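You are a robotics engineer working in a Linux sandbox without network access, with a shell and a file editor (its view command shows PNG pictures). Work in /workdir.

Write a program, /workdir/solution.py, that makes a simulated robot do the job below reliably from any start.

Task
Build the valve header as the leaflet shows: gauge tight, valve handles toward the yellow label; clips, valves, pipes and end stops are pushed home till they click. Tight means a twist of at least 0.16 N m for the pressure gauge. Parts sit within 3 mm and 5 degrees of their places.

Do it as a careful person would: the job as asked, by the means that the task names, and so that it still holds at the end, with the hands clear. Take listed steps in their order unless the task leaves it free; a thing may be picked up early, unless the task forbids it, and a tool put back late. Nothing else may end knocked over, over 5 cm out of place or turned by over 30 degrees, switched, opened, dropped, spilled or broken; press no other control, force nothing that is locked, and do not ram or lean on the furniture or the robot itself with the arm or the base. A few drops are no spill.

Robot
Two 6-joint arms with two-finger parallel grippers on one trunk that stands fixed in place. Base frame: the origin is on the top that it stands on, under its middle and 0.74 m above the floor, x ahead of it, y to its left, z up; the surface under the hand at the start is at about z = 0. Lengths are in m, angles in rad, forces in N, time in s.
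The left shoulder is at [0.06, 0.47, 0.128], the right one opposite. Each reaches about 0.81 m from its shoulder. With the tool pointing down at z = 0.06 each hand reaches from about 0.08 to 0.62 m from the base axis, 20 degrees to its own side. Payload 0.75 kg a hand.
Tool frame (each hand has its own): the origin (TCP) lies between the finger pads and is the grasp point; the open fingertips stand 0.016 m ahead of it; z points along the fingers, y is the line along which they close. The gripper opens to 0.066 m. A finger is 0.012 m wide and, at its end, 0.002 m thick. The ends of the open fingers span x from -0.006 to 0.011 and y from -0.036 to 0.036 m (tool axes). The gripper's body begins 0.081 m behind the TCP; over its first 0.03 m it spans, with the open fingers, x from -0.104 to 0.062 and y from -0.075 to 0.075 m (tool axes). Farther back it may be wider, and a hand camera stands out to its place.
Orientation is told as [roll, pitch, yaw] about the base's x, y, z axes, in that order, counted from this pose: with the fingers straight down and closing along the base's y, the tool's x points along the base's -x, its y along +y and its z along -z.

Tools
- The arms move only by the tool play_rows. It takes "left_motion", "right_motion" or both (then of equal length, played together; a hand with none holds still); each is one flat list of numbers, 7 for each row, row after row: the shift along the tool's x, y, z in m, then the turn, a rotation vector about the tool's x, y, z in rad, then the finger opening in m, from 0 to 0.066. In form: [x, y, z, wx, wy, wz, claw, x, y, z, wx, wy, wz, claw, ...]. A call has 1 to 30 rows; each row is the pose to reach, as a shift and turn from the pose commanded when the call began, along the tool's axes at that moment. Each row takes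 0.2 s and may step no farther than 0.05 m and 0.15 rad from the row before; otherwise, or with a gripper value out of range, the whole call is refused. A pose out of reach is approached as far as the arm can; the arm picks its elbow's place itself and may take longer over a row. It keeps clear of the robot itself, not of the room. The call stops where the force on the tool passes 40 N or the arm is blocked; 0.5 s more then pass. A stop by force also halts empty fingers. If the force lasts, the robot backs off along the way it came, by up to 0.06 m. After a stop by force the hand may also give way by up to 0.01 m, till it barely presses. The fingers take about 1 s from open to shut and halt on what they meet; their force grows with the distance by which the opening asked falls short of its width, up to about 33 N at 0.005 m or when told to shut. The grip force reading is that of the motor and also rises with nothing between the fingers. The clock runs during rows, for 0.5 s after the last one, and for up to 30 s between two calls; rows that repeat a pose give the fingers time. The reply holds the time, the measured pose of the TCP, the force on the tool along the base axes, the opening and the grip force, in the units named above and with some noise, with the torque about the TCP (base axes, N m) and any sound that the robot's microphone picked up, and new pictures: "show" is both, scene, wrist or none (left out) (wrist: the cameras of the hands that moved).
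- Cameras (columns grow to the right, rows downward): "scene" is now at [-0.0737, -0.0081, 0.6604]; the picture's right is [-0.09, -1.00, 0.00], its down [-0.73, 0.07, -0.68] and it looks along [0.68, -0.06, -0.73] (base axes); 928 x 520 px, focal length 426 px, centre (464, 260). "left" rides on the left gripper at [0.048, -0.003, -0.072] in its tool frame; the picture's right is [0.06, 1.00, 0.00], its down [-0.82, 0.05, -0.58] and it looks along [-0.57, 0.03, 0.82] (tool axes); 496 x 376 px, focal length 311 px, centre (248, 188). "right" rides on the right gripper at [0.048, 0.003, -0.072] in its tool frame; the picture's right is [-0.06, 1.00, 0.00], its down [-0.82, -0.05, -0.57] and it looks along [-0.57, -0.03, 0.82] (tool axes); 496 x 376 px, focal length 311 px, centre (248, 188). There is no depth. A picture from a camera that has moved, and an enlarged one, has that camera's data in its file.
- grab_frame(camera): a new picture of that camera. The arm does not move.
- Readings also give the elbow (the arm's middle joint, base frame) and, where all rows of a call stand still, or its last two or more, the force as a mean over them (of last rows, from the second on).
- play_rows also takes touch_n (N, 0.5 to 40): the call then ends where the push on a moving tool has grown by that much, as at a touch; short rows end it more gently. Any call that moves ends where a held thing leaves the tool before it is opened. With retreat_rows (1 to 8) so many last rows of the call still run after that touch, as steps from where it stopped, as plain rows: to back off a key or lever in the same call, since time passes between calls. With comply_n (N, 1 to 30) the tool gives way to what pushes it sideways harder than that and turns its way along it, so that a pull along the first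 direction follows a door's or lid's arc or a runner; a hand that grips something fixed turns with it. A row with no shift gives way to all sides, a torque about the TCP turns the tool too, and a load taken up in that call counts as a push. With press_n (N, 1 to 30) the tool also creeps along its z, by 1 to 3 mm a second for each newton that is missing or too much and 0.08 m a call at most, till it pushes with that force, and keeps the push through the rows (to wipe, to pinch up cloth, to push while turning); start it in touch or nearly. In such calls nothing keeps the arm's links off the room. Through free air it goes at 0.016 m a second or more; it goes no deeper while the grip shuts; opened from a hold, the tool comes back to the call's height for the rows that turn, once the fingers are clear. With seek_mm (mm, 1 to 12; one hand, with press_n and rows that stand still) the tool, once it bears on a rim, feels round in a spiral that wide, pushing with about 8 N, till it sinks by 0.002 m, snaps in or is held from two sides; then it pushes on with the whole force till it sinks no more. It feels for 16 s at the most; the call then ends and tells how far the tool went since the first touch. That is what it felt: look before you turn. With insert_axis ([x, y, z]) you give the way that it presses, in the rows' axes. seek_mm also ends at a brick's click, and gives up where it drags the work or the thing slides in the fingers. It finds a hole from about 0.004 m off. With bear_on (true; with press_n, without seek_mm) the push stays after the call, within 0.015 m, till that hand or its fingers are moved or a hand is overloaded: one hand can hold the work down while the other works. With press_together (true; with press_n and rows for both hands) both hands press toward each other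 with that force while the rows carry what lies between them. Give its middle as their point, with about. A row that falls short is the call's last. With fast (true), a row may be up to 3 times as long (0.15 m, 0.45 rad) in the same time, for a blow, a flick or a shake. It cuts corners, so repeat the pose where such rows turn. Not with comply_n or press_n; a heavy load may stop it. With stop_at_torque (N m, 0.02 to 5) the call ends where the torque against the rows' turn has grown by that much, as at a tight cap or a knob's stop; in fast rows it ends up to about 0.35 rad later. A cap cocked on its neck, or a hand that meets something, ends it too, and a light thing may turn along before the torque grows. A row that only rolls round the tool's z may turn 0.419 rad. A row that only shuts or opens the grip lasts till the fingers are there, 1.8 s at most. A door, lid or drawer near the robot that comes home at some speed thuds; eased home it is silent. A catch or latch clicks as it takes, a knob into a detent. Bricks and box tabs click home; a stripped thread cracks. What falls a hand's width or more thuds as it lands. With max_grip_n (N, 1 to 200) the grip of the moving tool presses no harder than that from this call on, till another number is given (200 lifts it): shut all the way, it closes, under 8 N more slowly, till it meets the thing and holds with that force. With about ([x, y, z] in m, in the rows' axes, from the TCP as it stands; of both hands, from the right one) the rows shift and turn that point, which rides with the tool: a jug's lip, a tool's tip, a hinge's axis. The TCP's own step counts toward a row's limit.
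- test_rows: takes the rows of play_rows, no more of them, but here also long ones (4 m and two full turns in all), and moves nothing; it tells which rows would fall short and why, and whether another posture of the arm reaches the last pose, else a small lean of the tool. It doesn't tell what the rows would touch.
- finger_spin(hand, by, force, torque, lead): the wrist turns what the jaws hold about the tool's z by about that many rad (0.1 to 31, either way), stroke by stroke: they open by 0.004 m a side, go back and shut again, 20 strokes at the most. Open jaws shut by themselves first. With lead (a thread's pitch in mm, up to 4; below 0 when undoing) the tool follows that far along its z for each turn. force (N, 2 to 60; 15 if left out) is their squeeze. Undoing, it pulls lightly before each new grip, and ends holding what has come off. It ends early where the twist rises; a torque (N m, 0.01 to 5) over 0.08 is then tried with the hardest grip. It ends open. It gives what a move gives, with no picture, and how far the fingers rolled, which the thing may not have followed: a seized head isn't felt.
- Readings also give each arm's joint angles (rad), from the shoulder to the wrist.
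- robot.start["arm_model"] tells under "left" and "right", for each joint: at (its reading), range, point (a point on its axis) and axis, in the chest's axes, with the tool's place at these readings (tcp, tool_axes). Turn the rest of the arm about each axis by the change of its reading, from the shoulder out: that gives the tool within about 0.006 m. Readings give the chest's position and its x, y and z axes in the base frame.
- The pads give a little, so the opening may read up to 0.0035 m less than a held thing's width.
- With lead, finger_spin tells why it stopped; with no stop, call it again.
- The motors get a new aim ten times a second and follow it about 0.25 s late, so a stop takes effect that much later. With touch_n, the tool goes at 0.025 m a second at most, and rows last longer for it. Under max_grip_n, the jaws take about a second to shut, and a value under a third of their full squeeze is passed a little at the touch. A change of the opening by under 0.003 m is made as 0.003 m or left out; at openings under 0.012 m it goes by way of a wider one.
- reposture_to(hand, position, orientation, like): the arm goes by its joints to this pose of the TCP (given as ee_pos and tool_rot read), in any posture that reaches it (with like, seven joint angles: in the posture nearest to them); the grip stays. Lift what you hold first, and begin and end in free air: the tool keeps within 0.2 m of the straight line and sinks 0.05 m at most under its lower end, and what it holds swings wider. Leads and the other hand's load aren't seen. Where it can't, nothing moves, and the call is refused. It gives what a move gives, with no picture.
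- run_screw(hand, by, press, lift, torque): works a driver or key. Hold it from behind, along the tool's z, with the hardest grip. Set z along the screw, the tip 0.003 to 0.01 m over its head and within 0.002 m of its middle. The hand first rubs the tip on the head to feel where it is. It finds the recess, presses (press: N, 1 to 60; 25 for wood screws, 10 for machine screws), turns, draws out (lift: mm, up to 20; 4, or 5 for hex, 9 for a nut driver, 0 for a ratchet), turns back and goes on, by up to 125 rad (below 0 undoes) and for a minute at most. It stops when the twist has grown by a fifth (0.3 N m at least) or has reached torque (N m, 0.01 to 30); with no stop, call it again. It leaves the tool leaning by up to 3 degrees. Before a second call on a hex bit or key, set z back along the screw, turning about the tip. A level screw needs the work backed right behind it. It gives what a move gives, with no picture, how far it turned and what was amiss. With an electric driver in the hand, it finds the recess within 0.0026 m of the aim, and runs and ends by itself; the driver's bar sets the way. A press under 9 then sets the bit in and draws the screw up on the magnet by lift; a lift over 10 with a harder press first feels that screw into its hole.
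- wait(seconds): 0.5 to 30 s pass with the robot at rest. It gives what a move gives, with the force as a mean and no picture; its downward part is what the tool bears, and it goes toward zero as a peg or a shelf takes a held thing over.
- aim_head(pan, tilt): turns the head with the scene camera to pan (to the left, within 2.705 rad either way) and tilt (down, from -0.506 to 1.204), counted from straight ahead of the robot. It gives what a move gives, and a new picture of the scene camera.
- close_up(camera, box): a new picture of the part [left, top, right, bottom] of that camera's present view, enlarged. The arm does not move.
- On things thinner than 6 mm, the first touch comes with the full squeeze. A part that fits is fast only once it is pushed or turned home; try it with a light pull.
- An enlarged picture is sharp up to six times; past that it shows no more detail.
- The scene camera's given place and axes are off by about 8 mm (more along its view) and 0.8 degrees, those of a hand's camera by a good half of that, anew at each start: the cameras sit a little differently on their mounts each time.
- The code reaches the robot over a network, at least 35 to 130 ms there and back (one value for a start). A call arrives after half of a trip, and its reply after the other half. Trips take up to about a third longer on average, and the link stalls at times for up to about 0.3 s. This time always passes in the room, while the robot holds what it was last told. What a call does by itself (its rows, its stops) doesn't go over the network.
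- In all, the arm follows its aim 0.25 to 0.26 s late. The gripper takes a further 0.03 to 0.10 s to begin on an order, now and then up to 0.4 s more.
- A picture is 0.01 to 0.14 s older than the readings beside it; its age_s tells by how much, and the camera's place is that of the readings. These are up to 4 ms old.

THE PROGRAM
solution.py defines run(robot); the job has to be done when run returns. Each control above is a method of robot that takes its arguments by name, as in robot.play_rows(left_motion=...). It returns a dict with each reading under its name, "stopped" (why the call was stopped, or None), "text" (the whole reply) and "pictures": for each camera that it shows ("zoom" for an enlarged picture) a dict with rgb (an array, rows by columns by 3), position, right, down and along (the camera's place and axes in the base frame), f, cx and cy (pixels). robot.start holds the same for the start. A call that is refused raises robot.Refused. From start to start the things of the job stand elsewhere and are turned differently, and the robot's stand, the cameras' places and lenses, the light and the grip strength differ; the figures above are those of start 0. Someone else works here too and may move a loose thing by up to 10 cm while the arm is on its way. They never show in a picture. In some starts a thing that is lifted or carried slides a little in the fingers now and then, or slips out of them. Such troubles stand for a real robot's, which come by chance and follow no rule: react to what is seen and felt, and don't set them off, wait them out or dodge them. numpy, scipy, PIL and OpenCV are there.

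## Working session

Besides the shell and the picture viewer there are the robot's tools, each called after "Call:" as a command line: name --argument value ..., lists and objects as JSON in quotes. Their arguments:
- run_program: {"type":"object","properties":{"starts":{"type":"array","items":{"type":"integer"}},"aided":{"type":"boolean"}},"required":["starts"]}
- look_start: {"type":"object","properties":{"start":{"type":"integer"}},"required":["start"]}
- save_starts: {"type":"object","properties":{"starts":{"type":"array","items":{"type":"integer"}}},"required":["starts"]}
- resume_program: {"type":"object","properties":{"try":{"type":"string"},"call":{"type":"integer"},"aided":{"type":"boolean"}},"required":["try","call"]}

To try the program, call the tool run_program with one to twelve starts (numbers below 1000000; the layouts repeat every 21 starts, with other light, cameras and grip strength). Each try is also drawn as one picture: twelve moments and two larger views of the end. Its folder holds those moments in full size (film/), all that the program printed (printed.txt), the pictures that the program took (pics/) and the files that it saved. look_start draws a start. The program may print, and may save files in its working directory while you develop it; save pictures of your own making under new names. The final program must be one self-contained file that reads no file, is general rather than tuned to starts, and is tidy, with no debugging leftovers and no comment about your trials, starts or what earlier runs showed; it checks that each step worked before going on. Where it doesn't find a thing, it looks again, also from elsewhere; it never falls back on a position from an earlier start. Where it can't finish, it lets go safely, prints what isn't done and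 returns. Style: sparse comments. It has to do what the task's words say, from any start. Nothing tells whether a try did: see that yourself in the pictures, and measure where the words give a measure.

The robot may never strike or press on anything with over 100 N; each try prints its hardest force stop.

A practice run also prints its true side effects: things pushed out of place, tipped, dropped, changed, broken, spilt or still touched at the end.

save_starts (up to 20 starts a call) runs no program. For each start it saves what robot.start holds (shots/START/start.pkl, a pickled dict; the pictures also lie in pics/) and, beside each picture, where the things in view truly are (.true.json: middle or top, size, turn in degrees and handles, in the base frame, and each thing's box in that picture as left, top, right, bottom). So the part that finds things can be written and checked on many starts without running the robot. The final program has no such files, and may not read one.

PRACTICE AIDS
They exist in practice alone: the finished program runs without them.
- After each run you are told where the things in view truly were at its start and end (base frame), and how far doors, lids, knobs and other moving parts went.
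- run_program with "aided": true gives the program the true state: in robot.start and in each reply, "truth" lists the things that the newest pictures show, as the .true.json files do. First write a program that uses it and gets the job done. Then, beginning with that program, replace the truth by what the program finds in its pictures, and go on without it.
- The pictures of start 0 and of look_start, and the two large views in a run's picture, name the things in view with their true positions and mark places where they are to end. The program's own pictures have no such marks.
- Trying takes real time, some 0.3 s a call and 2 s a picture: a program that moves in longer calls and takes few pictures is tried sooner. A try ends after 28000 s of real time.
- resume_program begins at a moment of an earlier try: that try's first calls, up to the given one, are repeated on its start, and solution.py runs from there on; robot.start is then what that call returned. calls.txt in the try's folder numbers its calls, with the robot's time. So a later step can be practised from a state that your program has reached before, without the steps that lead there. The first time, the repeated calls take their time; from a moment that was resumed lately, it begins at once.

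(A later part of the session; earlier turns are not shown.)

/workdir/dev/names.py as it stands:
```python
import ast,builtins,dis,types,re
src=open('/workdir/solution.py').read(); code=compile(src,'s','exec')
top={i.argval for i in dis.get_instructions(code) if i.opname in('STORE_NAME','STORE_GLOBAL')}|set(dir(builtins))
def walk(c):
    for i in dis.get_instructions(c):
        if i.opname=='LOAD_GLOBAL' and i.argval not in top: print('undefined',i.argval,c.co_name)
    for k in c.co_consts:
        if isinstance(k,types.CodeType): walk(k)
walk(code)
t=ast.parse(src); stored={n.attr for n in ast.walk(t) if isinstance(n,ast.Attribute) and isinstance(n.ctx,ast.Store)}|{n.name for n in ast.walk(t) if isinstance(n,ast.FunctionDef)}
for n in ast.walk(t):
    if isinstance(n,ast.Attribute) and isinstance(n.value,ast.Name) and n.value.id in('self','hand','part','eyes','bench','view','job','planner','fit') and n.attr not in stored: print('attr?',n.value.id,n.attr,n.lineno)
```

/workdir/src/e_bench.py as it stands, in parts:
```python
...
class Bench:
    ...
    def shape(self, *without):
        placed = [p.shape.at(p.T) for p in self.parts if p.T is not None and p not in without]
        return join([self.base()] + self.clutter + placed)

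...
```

```bash
cd /workdir; cat src/c_vision.py; cat src/b_parts.py
```

```text
# ---------------------------------------------------------------- pictures

def ramp(v, lo, hi):
    return np.clip((v - lo) / (hi - lo), 0, 1)


def exposure(rgb):
    """How bright the plywood and the table top are in a picture; where the plywood glares, its blue tells."""
    r, g, b = rgb[::4, ::4].reshape(-1, 3).T + .005
    wood = (np.abs(g / r - .88) < .05) & (np.abs(b / r - .68) < .1) & (r > .3)
    glare = (r > .99) & (g > .9) & (np.abs(b / g - .82) < .09)
    table = (g / r > 1.05) & (g / r < 1.3) & (np.abs(b / g - 1) < .07) & (g > .3)
    levels = np.r_[g[wood & ~glare], b[glare] / .773, g[table] / .92]
    return np.percentile(levels, 60) if len(levels) > .04 * len(g) else .72


def stuff_maps(rgb):
    """How much each pixel looks like each material, from 0 to 1."""
    rgb = cv2.GaussianBlur(rgb, (0, 0), .8)
    h, s, v = cv2.split(cv2.cvtColor(rgb, cv2.COLOR_RGB2HSV))
    r, g, b = cv2.split(cv2.GaussianBlur(rgb, (0, 0), 1.) + .02)
    h = np.where(h > 300, h - 360, h)
    lit, dull = ramp(v * s, .03, .09), ramp(v * s, .16, .09)
    metal, level = ramp(s, .54, .7) * (1 - dull), float(exposure(rgb))
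    shade, tint = v / level, min(1 - .773 * level, .32)
    green, cool = np.clip(np.log(g * g / r / b) / 2, .005, .06), np.log(b / r)
    return {
        RED: ramp(s, .45, .62) * ramp(h, 16, 9) * ramp(h, -40, -25) * lit,
        BLUE: ramp(s, .35, .52) * ramp(h, 195, 205) * ramp(h, 260, 245) * lit,
        WHITE: ramp(s / tint, .78, .44) * ramp(v, .38, .65) * ramp(r / g, .92, .98),
        BRASS: np.maximum(metal * ramp(h, 27, 33), ramp(v, .88, .95) * ramp(h, 43, 47) * ramp(s, .25, .36)) * ramp(h, 68, 58),
        COPPER: metal * ramp(h, 8, 14) * ramp(h, 33, 27),
        BLACK: ramp(shade, .55, .32) * dull,
        GREY: ramp(shade + 7.5 * (green - .035) + .3 * ramp(cool, .02, -.1), .85, .62) * dull * ramp(v, .97, .87),
    }


def sample(image, uv):
    uv = uv.astype(np.float32)
    return cv2.remap(image, uv[..., 0], uv[..., 1], cv2.INTER_LINEAR, borderMode=cv2.BORDER_REPLICATE)


def white_balance(rgb):
    """Gains that make the palest things about white and give the plywood its usual tint, as far as it does not glare."""
    c = rgb[::3, ::3].reshape(-1, 3) + 1e-3
    gain = np.array([1, 1, .95]) / np.median(c[c.min(1) >= np.percentile(c.min(1), 90)], 0)
    r, g, b = (c * gain).T
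    g, b = g / r, b / r
    wood = (r > .4) & (b > .5) & (b < .86) & (g < 1.03) & (g / b > 1.15) & (g / b < 1.45)
    sound = wood & (c.max(1) < 250)
    if sound.mean() > .02:
        gain *= [1, .88 / np.median(g[sound]), .68 / np.median(b[sound])]
    return (gain / gain.min()) ** ramp((sound.sum() + 1) / (wood.sum() + 1), .15, .5)


def camera_pose(picture):
    return pose(np.array(picture['position']) * 1e3, frame(picture['along'], picture['right']))


class View:
    """A picture with its camera; T is the camera's pose in the frame that is fitted in."""

    def __init__(self, picture, gain=1.):
        self.raw, self.gain, self.f = picture['rgb'], gain, picture['f']
        self.centre = np.array([picture['cx'], picture['cy']]) - .5
        self.size = np.array(self.raw.shape[1::-1])
        self.T = self.told = camera_pose(picture)
        rgb = self.rgb()
        self.stuff = {stuff: np.uint8(255 * m + .5) for stuff, m in stuff_maps(rgb).items()}
        self.smooth = cv2.GaussianBlur(np.sqrt(rgb + .02), (0, 0), .9)
        gx, gy = (cv2.Sobel(self.smooth, -1, a, 1 - a, scale=1 / 8) for a in (1, 0))
        xx, yy, xy = ((a * b).sum(-1) for a, b in ((gx, gx), (gy, gy), (gx, gy)))
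        self.lines = np.int8(np.round(127 * np.dstack([xx - yy, 2 * xy]) / (xx + yy + 4e-4)[..., None]))
        self.fields = {}

    def rgb(self):
        return np.minimum(self.raw * np.float32(self.gain / 255.), 1)

    def map(self, stuff):
        return self.lines / np.float32(127) if stuff is None else self.stuff[stuff] / np.float32(255)

    @property
    def eye(self):
        return self.T[:3, 3]

    def project(self, P):
        L = (P - self.eye) @ self.T[:3, :3]
        return self.centre + self.f * L[..., :2] / np.maximum(L[..., 2:], 1)

    def depth(self, P):
        return (P - self.eye) @ self.T[:3, 2]

    def rays(self, uv):
        d = (np.asarray(uv, float) - self.centre) / self.f
        return d @ self.T[:3, :2].T + self.T[:3, 2]

    def on_level(self, uv, z):
        d = self.rays(uv)
        return self.eye + d * (z - self.eye[2]) / d[..., 2:]

    def inside(self, uv, margin=3):
        return ((uv > margin) & (uv < self.size - 1 - margin)).all(-1)

    def paint(self, shape, scale):
        """The pixels that a shape covers, in the picture shrunk by scale."""
        mask = np.zeros(np.round(self.size[::-1] / scale).astype(int), np.uint8)
        for P in shape.hulls():
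            if self.depth(P).min() > 5:
                uv = np.clip((self.project(P) + .5) / scale - .5, -1e4, 1e4)
                cv2.fillConvexPoly(mask, cv2.convexHull(np.round(uv * 4).astype(np.int32)), 1, shift=2)
        return mask

    def learn(self, stuff, shape, hidden):
        """Makes a material's map anew, from the colours within and round about a shape that is made of it."""
        body, free = self.paint(shape, 1), self.paint(hidden, 1) == 0
        depth = np.subtract(*(cv2.distanceTransform(m, cv2.DIST_L2, 3) for m in (body, 1 - body))) / np.sqrt(body.sum() + 1)
        r, g, b = cv2.split(2 * np.log(cv2.GaussianBlur(self.smooth, (0, 0), 1.)))
        bins = tuple(np.clip(v + 20, 0, 39).astype(int) for v in (g * 12 + 19, (g - (r + b) / 2) * 130, (b - r) * 35))
        odds = []
        for zone in (free & (depth > .12), free & (depth < -.15) & (depth > -.6)):
            counts = np.zeros((40,) * 3)
            np.add.at(counts, tuple(a[zone] for a in bins), 1 / (zone.sum() + 1))
            odds.append(gaussian_filter(counts, (1.5, .8, .8)))
        share = (odds[0] / (odds[0] + odds[1] + 2e-5))[bins]
        self.stuff[stuff] = np.uint8(255 * ramp(share, .55, .9))
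        self.fields = {key: field for key, field in self.fields.items() if key[0] != stuff}

    def field(self, stuff, blur, uv):
        """Slope of a material's map, or doubled edge direction, about 1 on a clean edge."""
        k = 1 if blur < 3 else 2 if blur < 6 else 4
        if (stuff, blur) not in self.fields:
            m = cv2.GaussianBlur(cv2.resize(self.map(stuff), None, fx=1 / k, fy=1 / k, interpolation=cv2.INTER_AREA), (0, 0), blur / k)
            if stuff is not None:
                m = np.dstack([cv2.Sobel(m, -1, a, 1 - a) for a in (1, 0)])
            scale = .5 + blur / 2 if stuff is None else (blur + .3) * 2.5 / 8 / k
            self.fields[stuff, blur] = np.int16(4096 * scale * m)
        return sample(self.fields[stuff, blur], (uv + .5) / k - .5) / np.float32(4096)


class Edges:
    """The visible edge points of a shape in a view, with the material on either side."""

    def __init__(self, view, shape, others=None, most=500):
        self.view = view
        k, u, d = shape.outline(view.eye)
        P = shape.points(k, u)
        keep = np.flatnonzero(view.inside(view.project(P)) & (view.depth(P) > 15))
        keep = keep[shape.cast(view.eye, P[keep], .08)[1] > 1 - .4 / view.depth(P[keep])]
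        if len(keep) > 1.5 * most:
            keep = keep[np.linspace(0, len(keep) - 1, int(1.5 * most)).astype(int)]
        k, u, d, P = k[keep], u[keep], d[keep], P[keep]
        uv, z = view.project(P), view.depth(P)
        t = view.project(P + .1 * np.einsum('nij,nj->ni', shape.R[k], d)) - uv
        n = unit(np.c_[-t[:, 1], t[:, 0]])
        good = np.linalg.norm(t, axis=1) * z / view.f > .02
        whole = shape + others
        sides = []
        for s in (-1, 1):
            first, far = whole.cast(view.eye, view.eye + view.rays(uv + 2 * s * n) * z[:, None])
            sides.append(np.where(np.isfinite(far), whole.stuff[first], -1))
            good &= ~((first >= len(shape.kind)) & (far < 1 - 6 / z))
        self.k, self.u, self.P, self.uv, self.z, self.n = (a[good] for a in (k, u, P, uv, z, n))
        self.behind, self.ahead = sides[0][good], sides[1][good]
        self.border = self.behind != self.ahead
        self.count = len(self.P)

    def slope(self, about):
        """Pixel shift of each point for a shift and a turn of the shape about a point."""
        R = self.view.T[:3, :3]
        xy = (self.uv - self.view.centre) / self.view.f
        J = (R.T[None, :2] - xy[..., None] * R[:, 2]) * (self.view.f / self.z)[:, None, None]
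        return np.concatenate([J, np.cross((self.P - about)[:, None], J)], -1)

    def support(self, uv, blur, pick=slice(None)):
        """How well the picture shows these edges at the places uv (points by tries by 2)."""
        n, behind, ahead = self.n[pick], self.behind[pick], self.ahead[pick]
        n = n.astype(np.float32)[:, None]
        e = self.view.field(None, blur, uv)
        plain = e[..., 0] * (n[..., 0] ** 2 - n[..., 1] ** 2) + e[..., 1] * 2 * n[..., 0] * n[..., 1]
        out = .4 * np.clip(plain, -.3, 1)
        signed, count = np.zeros_like(out), np.zeros((len(out), 1), np.float32)
        for stuff in self.view.stuff:
            sign = (ahead == stuff).astype(np.float32) - (behind == stuff)
            i = np.flatnonzero(sign)
            if len(i):
                g = self.view.field(stuff, blur, uv[i])
                signed[i] += sign[i, None] * (g[..., 0] * n[i, :, 0] + g[..., 1] * n[i, :, 1])
                count[i] += 1
        return out + .6 * np.clip(signed / np.sqrt(np.maximum(count, 1)), -.5, 1)

    def measure(self, reach):
        """Offset along the normal to the likeliest edge near each point, and its weight."""
        steps = np.arange(-np.ceil(reach) - 1, np.ceil(reach) + 1.1, .5)
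        uv = self.uv[:, None] + steps[:, None] * self.n[:, None]
        colour = sample(self.view.smooth, uv)
        g = np.linalg.norm(colour[:, 2:] - colour[:, :-2], axis=-1)
        fit = np.maximum(self.support(uv[:, 2:-2], 1.5), 0)
        mid = g[:, 1:-1]
        merit = fit * mid / (mid + .02) * ((mid >= g[:, 2:]) & (mid >= g[:, :-2]))
        i = (merit * np.exp(-(steps[2:-2] / reach) ** 2)).argmax(1)
        j = np.arange(self.count)
        a, b, c = g[j, i], g[j, i + 1], g[j, i + 2]
        return steps[i + 2] + .25 * np.clip((c - a) / (2 * b - a - c + 1e-9), -1, 1), merit[j, i]


def leeway(shift, spin, axes=np.eye(3)):
    """Six columns that span the likely shifts (mm) and turns (degrees) along the given axes."""
    S = np.zeros((6, 6))
    S[:3, :3] = axes[:3, :3] * shift
    S[3:, 3:] = axes[:3, :3] * spin * DEG
    return S


def moved_cov(cov, by):
    """A covariance of shift and turn, told for a point that lies by so much from the present one."""
    A = np.eye(6)
    A[:3, 3:] = np.cross(np.eye(3), by).T
    return A @ cov @ A.T


class Fit:
    """Pose of a shape from its edges in one or more views, starting from a guess T and a leeway."""

    def __init__(self, views, shape, T, S, others=None, about=(0, 0, 0), search=True, tries=500):
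        self.views, self.shape, self.others, self.S = views, shape, others, S
        self.start, self.about = T, apply(T, about)
        self.x = np.zeros(6)
        self.score, self.count, self.explained, self.cov = 0., 0, 0., S @ S.T
        if search:
            self.search(tries)
        self.refine((5, 3, 2, 1.5) if search else (7, 4, 2.5, 1.5))

    @property
    def T(self):
        m = self.S @ self.x
        return shifted(turn(m[3:], self.about), m[:3]) @ self.start

    def edges(self, most=500):
        shape = self.shape.at(self.T)
        found = [Edges(v, shape, self.others, most) for v in self.views]
        pivot = self.about + (self.S @ self.x)[:3]
        return [(e, e.slope(pivot) @ self.S) for e in found if e.count]

    def search(self, tries):
        swarm, shrink = None, 1.
        for blur in (12, 6, 6, 3, 3, 1.5):
            seen = self.edges(130)
            if not seen:
                return
            J = np.concatenate([j for _, j in seen])
            size = np.sqrt((J ** 2).sum(1).mean(0)) + 1e-6
            if swarm is None:
                if blur > 3 and size.max() < 1.2 * blur:
                    continue
                swarm = RNG.normal(size=(3 * tries, 6))
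            else:
                jitter = RNG.normal(size=(tries, 6)) * np.minimum(.7 * blur / size, shrink)
                jitter[:len(swarm)] = 0
                swarm = np.resize(swarm, (tries, 6)) + jitter
            shrink *= .7
            score = 0
            for e, j in seen:
                uv = e.uv[:, None] + (j @ (swarm - self.x).T).transpose(0, 2, 1)
                score = score + e.support(uv, blur).sum(0)
            score = score / len(J) - .004 * (swarm ** 2).sum(1)
            swarm = swarm[np.argsort(-score)[:tries // 12]]
            self.x = swarm[0].copy()

    def refine(self, reaches):
        for reach in reaches:
            seen = self.edges()
            if not seen:
                self.score, self.count, self.explained = 0., 0, 0.
                return
            J = np.concatenate([np.einsum('ni,nij->nj', e.n, j) for e, j in seen])
            off, merit = (np.concatenate(a) for a in zip(*(e.measure(reach) for e, _ in seen)))
            step = np.zeros(6)
            for _ in range(5):
                miss = off - J @ step
                w = merit / (1 + (miss / (reach / 2.5)) ** 2) ** 2 * min(1, 150 / len(J))
                H = J.T @ (w[:, None] * J) + np.eye(6)
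                step = np.linalg.solve(H, J.T @ (w * off) - self.x)
            self.x = self.x + step
        hit = merit * np.exp(-(miss / 1.5) ** 2)
        border = np.concatenate([e.border for e, _ in seen])
        self.count = int(border.sum())
        self.score = float(hit.sum() / (self.count + .4 * (len(J) - self.count) + 10))
        self.cov = self.S @ np.linalg.inv(H) @ self.S.T
        crowd = np.concatenate([np.exp(-cdist(e.uv, e.uv, 'sqeuclidean') / 100).sum(1) for e, _ in seen])
        self.explained = float(((hit - .08) / crowd).sum())


# ---------------------------------------------------------------- the parts

BOARD_TOP, MOUNT_TOP, RAISED = 14., 30., 36.
BOARD_X, BOARD_Y = (-105., 225.), 350.
COLOURS = {'blue': BLUE, 'white': WHITE, 'red': RED}
HOLDER_X = {'blue': -55., 'white': 20., 'red': 95.}
SPIGOT_Y = {'blue': 32., 'white': -23., 'red': -78.}
STUD_Y, SADDLE_Y = 86.3, 125.3


def board_shape():
    s = [box(BOARD_X, BOARD_Y, (-BOARD_TOP, 0), WOOD), rod(5, 0, 8, WOOD, np.array([175., 310, 0]))]
    for a in (-1, 1):
        s += [box((56 * a, 68 * a), 30, (0, 8.5), WOOD), box(30, (171 * a, 183 * a), (0, 8.5), WOOD)]
    for x in HOLDER_X.values():
        s += [rod(7, 0, 11, WOOD, np.array([x, -235, 0])), rod(15, 0, 17, WOOD, np.array([x, 235, 0]))]
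    return Shape(s)


def mount_shape():
    s = [box(55, 170, (0, 16), WHITE), box((31, 51), 65, (15, 16.1), BRASS)]
    for y in (-SADDLE_Y, SADDLE_Y):
        span = (y - 12.3, y + 12.3)
        s.append(box(22.6, span, (16, 28), BLACK))
        for a in (-1, 1):
            s += [box((13.5 * a, 19.9 * a), span, (28, 53.5), BLACK), box((15.5 * a, 19.4 * a), span, (52.5, 55.5), BLACK)]
            s += [box((19.9 * a, 22.6 * a), (y + 10.6 * b, y + 12.3 * b), (28, 50.5), BLACK) for b in (-1, 1)]
    return Shape(s)


def header_shape():
    s = [box(12.7, 140, 12.7, BRASS), rod(11.7, -168, -150, BRASS, axis=Y), rod(6.9, 12.7, 24.5, BRASS, STUD_Y * Y)]
    for a in (-1, 1):
        s += [box(16, (140 * a, 149 * a), 14.8, BRASS), box(14.8, (140 * a, 149 * a), 16, BRASS),
              box(14.8, (145 * a, 150 * a), 14.8, BRASS)]
    for y in SPIGOT_Y.values():
        s += [rod(10.3, 12.7, 16, BRASS, y * Y), rod(7.9, 16, 32, COPPER, y * Y), rod(6.9, 31, 33, COPPER, y * Y)]
    return Shape(s)


def clip_shape():
    return Shape([box(22.35, 9.8, (13, 18.5), GREY)] + [box((20 * a, 22.8 * a), 9.8, (0, 13), GREY) for a in (-1, 1)])


def gauge_shape():
    return Shape([rod(10.7, 0, 15.5, BRASS), rod(5.4, 15.5, 21, BRASS), rod(25, -8.5, 12, BLACK, 45 * Z, X),
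                  rod(23, -10.5, -8, BLACK, 45 * Z, X), rod(23, 11, 12.2, PLAIN, 45 * Z, X)])


def valve_shape(c):
    return Shape([rod(12, .7, 16.8, c), rod(11.3, 0, 1, c), rod(11.3, 16.8, 43.8, BRASS), rod(12, 43.8, 61.3, c),
                  rod(11.3, 61, 62, c), rod(4.8, 10, 19, BRASS, 30 * Z, X), box((18.3, 25), 5.1, (12.6, 47.2), c),
                  ring(7.8, 0, c), ring(7.8, 62, c)])


def handle_shape(c):
    """The valve's handle with its rounded edges."""
    edges = [rod(2, 18, 24.2, c, np.array([0, y, z]), X) for y in (-3, 3) for z in (15, 45)]
    blade = [box((17.1, 25.1), 3.3, (14.5, 45.5), c), box((18, 24.2), 5, (15, 45), c)]
    return Shape([rod(4.6, 10, 18, BRASS, 30 * Z, X)] + blade + edges)


def pipe_shape(c):
    return Shape([rod(8, 0, 85, c), ring(5.7, 0, c), ring(5.7, 85, c)])


def stop_shape(c):
    return Shape([rod(12, .5, 3.5, c), rod(12, 3.5, 7.8, PLAIN), rod(12, 7.8, 16, c), rod(12, 16, 19.8, c),
                  rod(10, 19.8, 22, c), ring(8, .5, c)])


def leaflet_shape():
    """The leaflet on its stand, with the stand's two ribs and the shade between them."""
    ribs = [slab([-87, y, 4], [-28, y, 215], X, 2, 1, PLAIN) for y in (-126, 126)]
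    return Shape([slab([95, 0, 8], [-55, 0, 265], X, -3, (-210, 210), WHITE), box((-97, 90), 210, (0, 4), PLAIN),
                  box((-25, 85), 125, (4, 4.3), BLACK)] + ribs)


def tray_shape():
    walls = [box(*spans, (0, 26), RED) for a in (-1, 1) for spans in (((56 * a, 60 * a), 60), (60, (56 * a, 60 * a)))]
    return Shape([box(60, 60, (0, 3), RED)] + walls)


BOARD, MOUNT, LEAFLET, TRAY = board_shape(), mount_shape(), leaflet_shape(), tray_shape()
FLIP = turn(PI * Z)
UPEND = {'valve': turn(PI * X, 31 * Z), 'pipe': turn(PI * X, 42.5 * Z)}
LOOKALIKE = {'valve': UPEND['valve'], 'gauge': turn(PI * Z, .4 * X)}


class Part:
    """A loose thing: its shape, the ways it can lie (ups), and the turns that leave it looking the same (twins)."""

    def __init__(self, name, shape, middle, ups, twins=(), colour=None):
        self.name, self.shape, self.middle, self.colour = name, shape, np.array(middle, float), colour
        self.kind = name.split()[-1]
        self.weight = {'header': 5.3, 'gauge': .7, 'valve': .4}.get(self.kind, .1)
        self.round = self.kind in ('pipe', 'stop')
        self.twins = np.array([np.eye(4)] + list(twins))
        self.stuffs = [s for s in np.unique(shape.stuff) if s < WOOD]
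        P = np.concatenate([shape.points(*shape.outline(d * 1e4)[:2]) for d in (X, Y, X + Y, X - Y)])
        tips = (P @ np.r_[np.eye(3), -np.eye(3)].T).argmax(0)
        self.skin = P[np.r_[np.unique(np.round(P / 3.5), axis=0, return_index=True)[1], tips]]
        self.radius = np.linalg.norm(self.skin - self.middle, axis=1).max()
        self.rests = []
        for up in ups:
            R = frame(up, Z if abs(up[2]) < .9 else X).T
            self.rests.append(pose(np.r_[-(R @ self.middle)[:2], -(P @ R[2]).min()], R))
        self.T, self.last, self.hints, self.missed = None, None, [], []
        self.home, self.set_in, self.lead = False, 0, 0.
        self.used, self.failed = [], []

    def forget(self):
        self.last, self.T = self.last if self.T is None else self.T, None

    def doubt(self):
        """Forgets the pose; from now on only a sure sighting counts at this place."""
        self.missed.append(self.centre())
        self.forget()

    def foot(self, T):
        return apply(T, self.skin)[:, 2].min()

    def lean(self, T):
        """The turn that takes a pose to the nearest way of lying on a level top."""
        turns = np.r_[self.twins, [LOOKALIKE.get(self.kind, np.eye(4))]]
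        ups = np.concatenate([(rest @ turns)[:, 2, :3] for rest in self.rests]) @ T[:3, :3].T
        return swing(ups[ups[:, 2].argmax()], Z)

    def centre(self, T=None):
        return apply(self.T if T is None else T, self.middle)

    def lying(self, step, both_ends=False):
        """Its poses on a level top, with the middle over the origin."""
        out = []
        upended = [rest @ UPEND[self.kind] for rest in self.rests if both_ends and self.kind == 'valve']
        for rest in self.rests + upended:
            whole = step if self.round and abs(rest[2, 2]) > .9 else 180 if self.kind == 'clip' and rest[2, 2] else 360
            out += [turn(a * DEG * Z) @ rest for a in np.arange(0, whole, step)]
        return out


def make_parts():
    spins = [turn(a * DEG * Z) for a in range(15, 360, 15)]
    upended = [UPEND['pipe'] @ A for A in [np.eye(4)] + spins]
    parts = [Part('header', header_shape(), (0, -3, 0), (Z, X, -X))]
    for colour, c in COLOURS.items():
        parts.append(Part(colour + ' pipe', pipe_shape(c), 42.5 * Z, (Z, X), spins + upended, colour))
    for colour, c in COLOURS.items():
        parts.append(Part(colour + ' valve', valve_shape(c), (2, 0, 31), ((-.28, .96, 0), Z), (), colour))
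    parts.append(Part('gauge', gauge_shape(), 38 * Z, (Z, X, -X)))
    for which in ('first', 'second'):
        parts.append(Part(which + ' clip', clip_shape(), 12 * Z, (Z, -Z, Y, X), [FLIP]))
    for colour, c in COLOURS.items():
        parts.append(Part(colour + ' stop', stop_shape(c), 11 * Z, (Z, -Z, X), spins, colour))
    return parts
```

```bash
cd /workdir; awk '$2>620 && $2<830' runs/077_start525/calls.txt | tr '\n' ';' | cut -c1-6000; echo; ls runs/077_start525/pics | grep png | tr '\n' ' '; ls dev; cat mk.sh; cat dev/tail.py; cat dev/sub.py; cat dev/F
```

```text
341 645.9 s play_rows;342 647.5 s play_rows;343 654.1 s play_rows;344 656.3 s play_rows;345 656.4 s grab_frame;346 656.6 s close_up;347 658.9 s play_rows;348 659.0 s grab_frame;349 659.2 s close_up;350 661.4 s play_rows;351 662.6 s play_rows;352 663.8 s play_rows;353 665.5 s play_rows;354 665.6 s close_up;355 677.4 s play_rows;356 677.5 s close_up;357 678.0 s grab_frame;358 679.8 s play_rows;359 682.0 s play_rows;360 683.0 s play_rows;361 684.2 s play_rows;362 686.4 s play_rows;363 698.3 s play_rows;364 699.7 s play_rows;365 699.8 s grab_frame;366 700.0 s close_up;367 702.1 s play_rows;368 702.1 s grab_frame;369 702.4 s close_up;370 704.1 s play_rows;371 705.5 s play_rows;372 707.3 s play_rows;373 707.4 s close_up;374 718.3 s play_rows;375 718.4 s close_up;376 718.7 s grab_frame;377 720.5 s play_rows;378 722.7 s play_rows;379 723.7 s play_rows;380 724.9 s play_rows;381 727.1 s play_rows;382 732.5 s play_rows;383 732.6 s grab_frame;384 733.0 s close_up;385 734.7 s play_rows;386 734.8 s grab_frame;387 735.0 s close_up;388 736.8 s play_rows;389 738.2 s play_rows;390 740.0 s play_rows;391 740.1 s close_up;392 746.5 s play_rows;393 746.6 s close_up;394 746.9 s grab_frame;395 748.5 s play_rows;396 748.6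 s close_up;397 748.7 s close_up;398 751.7 s play_rows;399 751.8 s close_up;400 751.9 s close_up;401 755.0 s play_rows;402 755.1 s close_up;403 755.2 s close_up;404 759.4 s play_rows;405 761.7 s play_rows;406 762.7 s play_rows;407 763.6 s play_rows;408 764.8 s play_rows;409 766.0 s play_rows;410 768.2 s play_rows;411 774.2 s play_rows;412 774.3 s close_up;413 774.5 s close_up;414 781.6 s play_rows;415 783.6 s play_rows;416 783.7 s grab_frame;417 784.1 s close_up;418 795.4 s play_rows;419 797.5 s play_rows;420 803.2 s play_rows;421 803.2 s grab_frame;422 803.5 s close_up;423 805.2 s play_rows;424 805.3 s grab_frame;425 805.5 s close_up;426 807.2 s play_rows;427 808.4 s play_rows;428 810.2 s play_rows;429 810.3 s close_up;430 818.7 s play_rows;431 818.8 s close_up;432 819.0 s grab_frame;433 820.7 s play_rows;434 823.0 s play_rows;435 824.0 s play_rows;436 825.2 s play_rows;437 827.4 s play_rows;

000_left.png 000_right.png 000_scene.png 003_scene.png 004_zoom.png 005_zoom.png 006_zoom.png 007_zoom.png 009_zoom.png 010_zoom.png 012_zoom.png 013_zoom.png 014_zoom.png 016_zoom.png 017_zoom.png 018_zoom.png 019_zoom.png 021_zoom.png 022_zoom.png 025_left.png 027_left.png 030_left.png 033_left.png 035_right.png 038_right.png 041_right.png 044_right.png 048_left.png 049_zoom.png 052_left.png 053_zoom.png 063_zoom.png 064_zoom.png 065_zoom.png 069_left.png 070_zoom.png 072_left.png 073_zoom.png 078_zoom.png 080_zoom.png 081_left.png 084_zoom.png 085_zoom.png 093_zoom.png 094_zoom.png 095_zoom.png 098_right.png 099_zoom.png 101_right.png 102_zoom.png 106_zoom.png 109_zoom.png 110_right.png 112_zoom.png 113_zoom.png 115_zoom.png 116_zoom.png 118_zoom.png 119_zoom.png 131_zoom.png 132_zoom.png 135_left.png 136_zoom.png 138_left.png 139_zoom.png 143_zoom.png 146_zoom.png 147_left.png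 149_zoom.png 150_zoom.png 152_zoom.png 153_zoom.png 155_zoom.png 156_zoom.png 172_zoom.png 173_zoom.png 176_left.png 177_zoom.png 179_left.png 180_zoom.png 185_zoom.png 188_zoom.png 189_left.png 191_zoom.png 192_zoom.png 194_zoom.png 195_zoom.png 197_zoom.png 198_zoom.png 205_zoom.png 207_left.png 208_zoom.png 210_left.png 211_zoom.png 301_zoom.png 302_zoom.png 305_right.png 306_zoom.png 308_right.png 309_zoom.png 313_zoom.png 315_zoom.png 316_right.png 324_right.png 325_zoom.png 327_right.png 328_zoom.png 332_zoom.png 335_zoom.png 336_right.png 343_right.png 344_zoom.png 346_right.png 347_zoom.png 351_zoom.png 355_zoom.png 356_right.png 358_zoom.png 359_zoom.png 361_zoom.png 362_zoom.png 364_zoom.png 365_zoom.png 378_zoom.png 379_zoom.png 382_left.png 383_zoom.png 389_right.png 390_zoom.png 392_right.png 393_zoom.png 398_zoom.png 400_zoom.png 401_right.png 410_right.png 411_zoom.png 413_right.png 414_zoom.png 418_zoom.png 421_zoom.png 422_right.png 429_right.png 430_zoom.png 432_right.png 433_zoom.png 437_zoom.png 439_zoom.png 440_right.png 442_zoom.png 443_zoom.png 445_zoom.png 446_zoom.png 448_zoom.png 449_zoom.png 459_zoom.png 460_zoom.png 463_left.png 464_zoom.png 469_right.png 470_zoom.png 472_right.png 473_zoom.png 477_zoom.png 479_zoom.png 480_right.png 488_right.png 489_zoom.png 491_right.png 492_zoom.png 498_zoom.png 500_zoom.png 501_right.png 508_right.png 509_zoom.png 511_right.png 512_zoom.png 517_zoom.png 520_zoom.png 521_right.png 529_right.png 530_zoom.png 532_right.png 533_zoom.png 537_zoom.png 540_zoom.png 541_right.png 543_zoom.png 544_zoom.png 546_zoom.png 547_zoom.png 549_zoom.png 550_zoom.png 561_zoom.png 562_zoom.png 565_right.png 566_zoom.png 570_left.png 571_zoom.png 573_left.png 574_zoom.png 579_zoom.png 580_zoom.png 582_zoom.png 583_left.png 585_zoom.png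 586_zoom.png 588_zoom.png 589_zoom.png 591_zoom.png 592_zoom.png 603_zoom.png 604_zoom.png 606_left.png 607_zoom.png 609_left.png 610_zoom.png 615_zoom.png 616_zoom.png 618_zoom.png 619_left.png 621_zoom.png 622_zoom.png 624_zoom.png 625_zoom.png 637_zoom.png 638_zoom.png 640_left.png 641_zoom.png 643_left.png 644_zoom.png 649_zoom.png 650_zoom.png 652_zoom.png 653_left.png 655_zoom.png 656_zoom.png 658_zoom.png 659_zoom.png 661_zoom.png 662_zoom.png 672_zoom.png 673_zoom.png 675_right.png 676_zoom.png 678_right.png 679_zoom.png 685_zoom.png 686_zoom.png 688_zoom.png 689_right.png 691_zoom.png 692_zoom.png 694_zoom.png 695_zoom.png 697_zoom.png 698_zoom.png 712_zoom.png 713_zoom.png 715_left.png 716_zoom.png 718_left.png 719_zoom.png 725_zoom.png 726_zoom.png 728_zoom.png 729_left.png 731_zoom.png 732_zoom.png 734_zoom.png 735_zoom.png 737_zoom.png 738_zoom.png 749_zoom.png 750_zoom.png 753_right.png 754_zoom.png 756_right.png 757_zoom.png 763_zoom.png 764_zoom.png 767_zoom.png 768_right.png 770_zoom.png 771_zoom.png 773_zoom.png 774_zoom.png 776_zoom.png 777_zoom.png 788_zoom.png 789_zoom.png 790_zoom.png 791_zoom.png 792_zoom.png F
L
S
bak
base0.py
bias.pkl
bias.py
ch2.sh
chain.py
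collect.py
e1.py
fb.py
fin.py
full.py
geo.py
geo2.py
geo3.py
geo4.py
geo5.py
hp.py
hq.py
land.py
layout.py
mont.py
moves.py
names.py
plot.py
rep.py
sp.py
st.py
sub.py
t.py
t2.py
t3.py
tail.py
taps.py
util.py
x.py
y.py
#!/bin/bash
cd /workdir; cat src/*.py "$@" > solution.py
python3 dev/names.py


# ======== DEV
import sys, pickle, time, os, traceback, json
np.set_printoptions(precision=1,suppress=True,linewidth=200)
LOGF=open('log.txt','w'); T00=time.time()
def log(*a): print(f'[{PX.n}]',*a,file=LOGF,flush=True)
class Proxy:
    n=0; truth=None; clock=0
    def bind(s,r,n0): s.r=r; s.start=r.start; s.Refused=r.Refused; s.n=n0; s.n0=n0; s.wait_t=0
    def __getattr__(s,k):
        if k.startswith('__') or k=='r': raise AttributeError(k)
        def call(**kw):
            t=time.time(); rep=getattr(s.r,k)(**kw); s.n+=1; s.wait_t+=time.time()-t
            s.clock=rep.get('clock',s.clock)
            if rep.get('truth'): s.truth=rep['truth']
            for cam,pic in (rep.get('pictures') or {}).items():
                name=f'p{s.n:04d}_{cam}.png'; cv2.imwrite(name,np.ascontiguousarray(pic['rgb'][...,::-1]),[cv2.IMWRITE_PNG_COMPRESSION,1]); pic['file']=name; PICS.append({a:b for a,b in pic.items() if a!='rgb'})
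            odd=[l for l in rep['text'].splitlines() if l.strip() and not l.startswith(('left_','right_','clock','chest','head pan','left joints','right joints','truth','stopped','stops so far')) and 'pics/' not in l and k not in ('close_up','grab_frame')]
            if odd or rep['stopped']: log('   !',k,(rep['stopped'] or '')[:110],odd)
            return rep
        return call
    def __reduce__(s): return (getpx,())
def getpx(): return PX
PX=Proxy(); PICS=[]
def draw(view,items,others=None):
    im=np.ascontiguousarray((view.rgb()[...,::-1]*255).astype(np.uint8))
    for i,sh in enumerate(items):
        e=Edges(view,sh,others,2000)
        for u,b in zip(e.uv,e.border): cv2.circle(im,tuple((u*8).astype(int)),6,[(0,255,0),(255,0,255)][i%2] if b else (0,160,255),-1,cv2.LINE_AA,3)
    return im
def tru(part):
    th=PX.truth or []
    th=th['things'] if isinstance(th,dict) else th
    c=[t for t in th if part.kind in t['name'] and (part.colour or '') in t['name'] and 'mount' not in t['name'] and 'board' not in t['name']]
    c=sorted(c,key=lambda t:-t['centre'][2] if not(part.home) else norm(np.array(t['centre'])*1e3-part.centre()))[:1]
    return ' '.join(f"true{np.array(t['centre'])*1e3} {t['yaw']} {t['tilt']}" for t in c)
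def wrap(cls,name,after=None,before=None):
    f=getattr(cls,name)
    def g(*a,**k):
        b=before(*a,**k) if before else None
        r=f(*a,**k)
        if after: after(r,b,*a,**k)
        return r
    setattr(cls,name,g)
def D(A,B): v,w=gap(A,B); return f'{v}{w/DEG}'
LAST=[]
wrap(Fit,'__init__',lambda r,b,s,*a,**k:(LAST.append(s),LAST.__delitem__(slice(0,-16))))
def snap(tag,fit):
    for i,v in enumerate(fit.views): cv2.imwrite(f'o{PX.n:04d}_{tag}{i}.jpg',draw(v,[fit.shape.at(fit.T)],fit.others))
wrap(Eyes,'locate',lambda r,b,s,h,*a,**k:(log('  locate',h.name,'%.2f n%d'%(LAST[-1].score,LAST[-1].count),D(b,h.pose())),snap('loc',LAST[-1])),lambda s,h,*a,**k:h.pose())
wrap(Eyes,'calibrate',lambda r,b,s,h,*a:log('lens',h.name,D(h.told_lens,h.lens),h.error[:6]/DEG,h.error[6:9]))
wrap(Eyes,'balance',lambda r,b,s,h:log('NOTE gain',h.name,(b*100).round(),(h.gain*100).round()),lambda s,h:h.gain*np.ones(3))
wrap(Eyes,'swivel',lambda r,b,s,v,p,T,o:log('  swivel',p.name,D(T,r)))
def _spot(r,b,s,view,part,hidden,T=None,*a):
    if T is not None:
        log('  spot',part.name,r is not None and D(T,r))
        if r is not None: cv2.imwrite(f'o{PX.n:04d}_spot.jpg',draw(view,[part.shape.at(r)],hidden))
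wrap(Eyes,'spot',_spot)
wrap(Eyes,'check_grip',lambda r,b,s,h,*a:(log('  grip %.2f w%.1f'%(r,h.width),D(inv(b),inv(h.grip)),tru(h.held)),snap('grip',LAST[-1])),lambda s,h,*a:h.grip)
wrap(Eyes,'held_pose',lambda r,b,s,h,spot,*a:(log('  held %.2f'%r[1],'off',r[0][:3,3]-spot,'tilt',r[0][:2,2]/DEG,'yaw %.1f'%(np.arctan2(r[0][1,0],r[0][0,0])/DEG),'dgrip',D(inv(b),inv(h.grip)),tru(h.held)),snap('heldA',LAST[-2-11*(LAST[-2].shape is not h.held.shape)]),snap('heldB',LAST[-1])),lambda s,h,*a:h.grip)
wrap(Job,'choose',lambda r,b,s,p:log('plan',r.part.name,r.hand.name,'w',r.width,'firm',r.firm,'cost %.1f'%r.cost,'z',(r.part.T@r.grip)[:3,2]*10,'at',r.part.centre(),r.way is not None and r.way[-1],'%.0fs'%(time.time()-b)),lambda s,p:time.time())
wrap(Eyes,'facing',lambda r,b,s,h,v:(log('NOTE facing',v.name,'%.1f'%(gap(s.bench['header'].T,v.T)[1][2]/DEG),'%.2f %.2f'%(LAST[-12].score,max(f.score for f in LAST[-11:])),tru(v)),snap('face',max(LAST[-11:],key=lambda f:f.score))))
wrap(Planner,'put',lambda r,b,s,h,f:log(' put',r[2],r[0][:3,3],'z',(r[0]@r[1]@h.grip)[:3,2]*10,'%.0fs'%(time.time()-b)),lambda *a:time.time())
wrap(Hand,'slide',lambda r,b,s,T,*a,**k:log('    slide',D(T,s.pose()),'F',s.force,'load %.1f'%s.load))
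wrap(Hand,'jaws',lambda r,b,s,o,**k:log('    jaws',o,'-> %.1f'%s.width,s.reply[s.name+'_finger_force']))
SERVO=open('servo.pkl','wb')
wrap(Hand,'follow',lambda r,b,s,path,*a,**k:(pickle.dump(dict(side=s.side,q0=b[0],c0=b[1],path=np.array(path),cmd=inverse(s.side,s.aim)[0],q=s.q,load=s.load,trim=b[2],force=s.force,held=s.held and s.held.name),SERVO),SERVO.flush()),lambda s,*a,**k:(s.q,inverse(s.side,s.aim)[0],s.trim.copy()))
wrap(Hand,'bear',lambda r,b,s,f:log('    bear',f,D(b,s.pose()),'F',s.force,s.heard),lambda s,f:s.pose())
wrap(Hand,'tap',lambda r,b,s,T,*a:log('    tap',(T-TOOL_[0])[:2,3],'->',((s.pose()-TOOL_[0])@inv(s.grip))[:3,3],'F',s.force))
TOOL_=[0]
wrap(Hand,'wriggle',lambda r,b,s,T,*a:log('    wrig ->',((s.pose()-TOOL_[0])@inv(s.grip))[:3,3],'F',s.force))
wrap(Job,'sway',lambda r,b,s,c,p:log('NOTE sway',c,r,'%.2f'%LAST[-3+list(COLOURS).index(c)].score,tru(s.bench[c+(' pipe' if s.bench[c+' pipe'].home else ' valve')])))
wrap(Job,'feel',lambda r,b,s,h,tool,m:log('NOTE feel',h.held.name,bool(r),len(NT)),lambda s,h,tool,m:(TOOL_.__setitem__(0,tool),NT.clear()))
NT=[]; wrap(Hand,'tap',lambda *a:NT.append(1))
wrap(Hand,'twist',lambda r,b,s,*a:log('    twist %.2f q5 %.2f -> %.2f z %.1f'%(abs(s.torque[2])-.16,b,s.q[5],s.pose()[2,3])),lambda s,*a:s.q[5])
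wrap(Hand,'wind',lambda r,b,s,*a:log('NOTE wound %.1f'%(r[0]/DEG),r[1]))
wrap(Eyes,'ends',lambda r,b,s,v,p,*a:p.kind=='gauge' and log('  ends gauge lead %.2f'%p.lead) or p.kind=='valve' and log('  ends',p.name,'%.2f %.2f lead %.2f'%(LAST[-2].score,LAST[-1].score,p.lead),r[:3,2]*10))
wrap(Eyes,'seated',lambda r,b,s,p:(log('NOTE seated',p.name,r,'%.2f %.2f'%(LAST[-2].score,LAST[-1].score),D(b,LAST[-1].T),p.T is not None and tru(p)),snap('seat',LAST[-1])),lambda s,p:p.T)
wrap(Eyes,'inspect',lambda r,b,s,p,poses,h=None:log('  inspect',p.name,len(poses),h and h.name,p.T is not None and (p.centre(),p.T[:3,2]*10)))
def _bench(r,b,s):
    log('mount',s.bench.mount[:3,3],'clutter',[c.c[0] for c in s.bench.clutter])
    for p in s.bench.parts: log(' ',p.name,p.T is not None and (p.centre(),p.T[:3,2]*10))
    cv2.imwrite('o0000_bench.jpg',draw(s.wide,[s.bench.shape()]))
wrap(Eyes,'find_bench',_bench)
def save(job,tag,extra=None):
    for v in [job.eyes.wide]+[h.wide for h in job.hands]: v.fields={}; v.stuff=v.smooth=v.raw=v.lines=None
    for h in job.hands: h.reply={}
    pickle.dump((PX.n,todict(job),extra),open(f'state{PX.n}.pkl','wb')); log('SAVED',tag,PX.n,tru(job.bench[tag]) if tag in ORDER else '','t=%.0f real=%.0f robot=%.0f'%(PX.clock,time.time()-T00,PX.wait_t))
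CL={c.__name__:c for c in (Job,Eyes,Hand,Bench,Part,Shape,View,Grips)}
def todict(o,memo=None):
    memo={} if memo is None else memo
    if id(o) in memo: return memo[id(o)]
    if o is PX: return '<robot>'
    if type(o).__name__ in CL:
        d=memo[id(o)]={'__cls':type(o).__name__}
        d.update({k:todict(v,memo) for k,v in vars(o).items() if k not in ('grips','marks')}); return d
    if isinstance(o,list): l=memo[id(o)]=[]; l+=[todict(v,memo) for v in o]; return l
    return o
def fromdict(o,memo):
    if id(o) in memo: return memo[id(o)]
    if isinstance(o,str) and o=='<robot>': return PX
    if isinstance(o,dict) and '__cls' in o:
        x=memo[id(o)]=object.__new__(CL[o['__cls']]); x.marks=None
        vars(x).update({k:fromdict(v,memo) for k,v in o.items() if k!='__cls'}); return x
    if isinstance(o,list): l=memo[id(o)]=[]; l+=[fromdict(v,memo) for v in o]; return l
    return o
def load(robot,path):
    robot=getattr(robot,'r',robot)
    n,d,extra=pickle.load(open(path,'rb')); PX.bind(robot,n); job=fromdict(d,{})
    for p,new in zip(job.bench.parts,make_parts()):
        vars(p).update({k:v for k,v in vars(new).items() if k not in vars(p) or k in('shape','skin','rests','twins','middle','radius')})
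    job.hands[0].other,job.hands[1].other=job.hands[::-1]; job.bench.table=TABLE+[job.bench.board[0,3]-425,0]
    for o,new in zip([job]+job.hands,[{'failed':[]}]+[dict(astray=False,told_lens=pose([48,3*h.side,-72],frame([-.5749,-.0343*h.side,.8175],[-.0598*h.side,.9982,0]))) for h in job.hands]): vars(o).update({k:v for k,v in new.items() if k not in vars(o)})
    JOB.append(job)
    return job,extra
EPI=open('episodes.pkl','wb'); JOB=[]; DEPTH_=[0]
wrap(View,'__init__',lambda r,b,s,pic,gain=1.:setattr(s,'src',({a:b for a,b in pic.items() if a!='rgb'},gain)))
def light(job):
    b=job.bench; cam=lambda v:v and dict(T=v.T,f=v.f,centre=v.centre,size=v.size)
    return dict(board=b.board,mount=b.mount,clutter=[c.arrays for c in b.clutter],parts=[{k:v for k,v in vars(p).items() if k in('T','home','lead','hints','missed','last','set_in','used','failed')} for p in b.parts],
      hands=[dict({k:v for k,v in vars(h).items() if k not in('robot','other','reply','wide','held')},held=h.held and h.held.name,wide=cam(getattr(h,'wide',None))) for h in job.hands],
      eyes=dict({k:v for k,v in vars(job.eyes).items() if k not in ('robot','bench','hands','wide')},wide=cam(getattr(job.eyes,'wide',None))))
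def enc(a):
    if isinstance(a,View): return ('View',a.src,a.T)
    if isinstance(a,Part): return ('Part',a.name)
    if isinstance(a,Hand): return ('Hand',a.name)
    if isinstance(a,Shape): return ('Shape',a.arrays)
    if isinstance(a,dict): return ('Pic',{k:v for k,v in a.items() if k!='rgb'})
    if isinstance(a,(list,tuple)): return ('List',[enc(x) for x in a])
    return ('',a)
def record(name):
    f=getattr(Eyes,name)
    def g(s,*a,**k):
        if DEPTH_[0]: return f(s,*a,**k)
        head=pickle.dumps((light(JOB[0]),[enc(x) for x in a],{n:enc(x) for n,x in k.items()})); i=len(PICS); DEPTH_[0]=1
        try: return f(s,*a,**k)
        finally: DEPTH_[0]=0; pickle.dump(dict(name=name,n=PX.n,head=head,pics=PICS[i:],truth=PX.truth),EPI); EPI.flush()
    setattr(Eyes,name,g)
for name in ('find_bench','calibrate','locate','spot','ends','check_grip','held_pose','inspect','survey','seated','leans','facing'): record(name)
wrap(Job,'__init__',lambda r,b,s,*a:JOB.append(s))
class Done(BaseException): pass
def print(*a,**k):
    if k: return __import__('builtins').print(*a,**k)
    log('PRINT',*a); FAULTS.append(a)
    if sys.exc_info()[0] not in (None,Trouble): log('Traceback BUG',traceback.format_exc())
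    if len(FAULTS)>MAXF: raise Done
FAULTS=[]; MAXF=12
def run(robot):
    PX.bind(robot,0)
    try: main(PX)
    except Done: log('DONE')
    except Exception: s=traceback.format_exc(); log(s); print(s[-200:],flush=True)
    log('END t=%.0f real=%.0f robot=%.0f'%(PX.clock,time.time()-T00,PX.wait_t))
def finish(job):
    for name in ORDER:
        part=job.bench[name]
        if not part.home:
            job.persist(job.install,name,20); save(job,name)
    for name in ORDER[-3:]: job.persist(job.upright,name,4)
def sub(f,a,b,n=1):
    f=f if '/' in f else __import__('glob').glob('/workdir/src/'+f+'_*.py')[0]
    s=open(f).read(); assert a in s,(f,a); open(f,'w').write(s.replace(a,b) if n==0 else s.replace(a,b,n))
#!/bin/bash
for d in /workdir/runs/$1*/; do echo "== $(basename $d) $(grep END $d/log.txt)"; grep -E 'PRINT|DONE|   !|NOTE seated .* (False|None) |NOTE feel .* False|Error' $d/log.txt | grep -v "heard: snap\|went since" | cut -c1-${W:-130} | tail -${2:-14}; echo -n "taps: "; grep 'NOTE feel' $d/log.txt | awk '{n=$4; if(NF>6) n=substr($4,1,1) substr($5,1,1); printf "%s%s%s ", substr(n,1,2), $NF, ($(NF-1)=="False")?"!":""}'; echo; done
```

```bash
cd /workdir; cat > /tmp/m.py <<'E'
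import sys,cv2,numpy as np
out=sys.argv[1]; ims=[]
for f in sys.argv[2:]:
    im=cv2.imread(f); im=cv2.resize(im,(int(im.shape[1]*376/im.shape[0]),376)); c=np.zeros((376,500,3),np.uint8)
    w=min(500,im.shape[1]); x=(im.shape[1]-w)//2; c[:,:w]=im[:,x:x+w]; cv2.putText(c,f.split('/')[-1][:-4],(5,20),0,.7,(0,255,255),2); ims.append(c)
while len(ims)%3: ims.append(np.zeros_like(ims[0]))
cv2.imwrite(out,np.vstack([np.hstack(ims[i:i+3]) for i in range(0,len(ims),3)]))
E
P=runs/077_start525/pics; python3 /tmp/m.py /tmp/a.png $P/{439_zoom,442_zoom,448_zoom,460_zoom,463_left,464_zoom,565_right,566_zoom,792_zoom}.png
```

```text
(no output)
```

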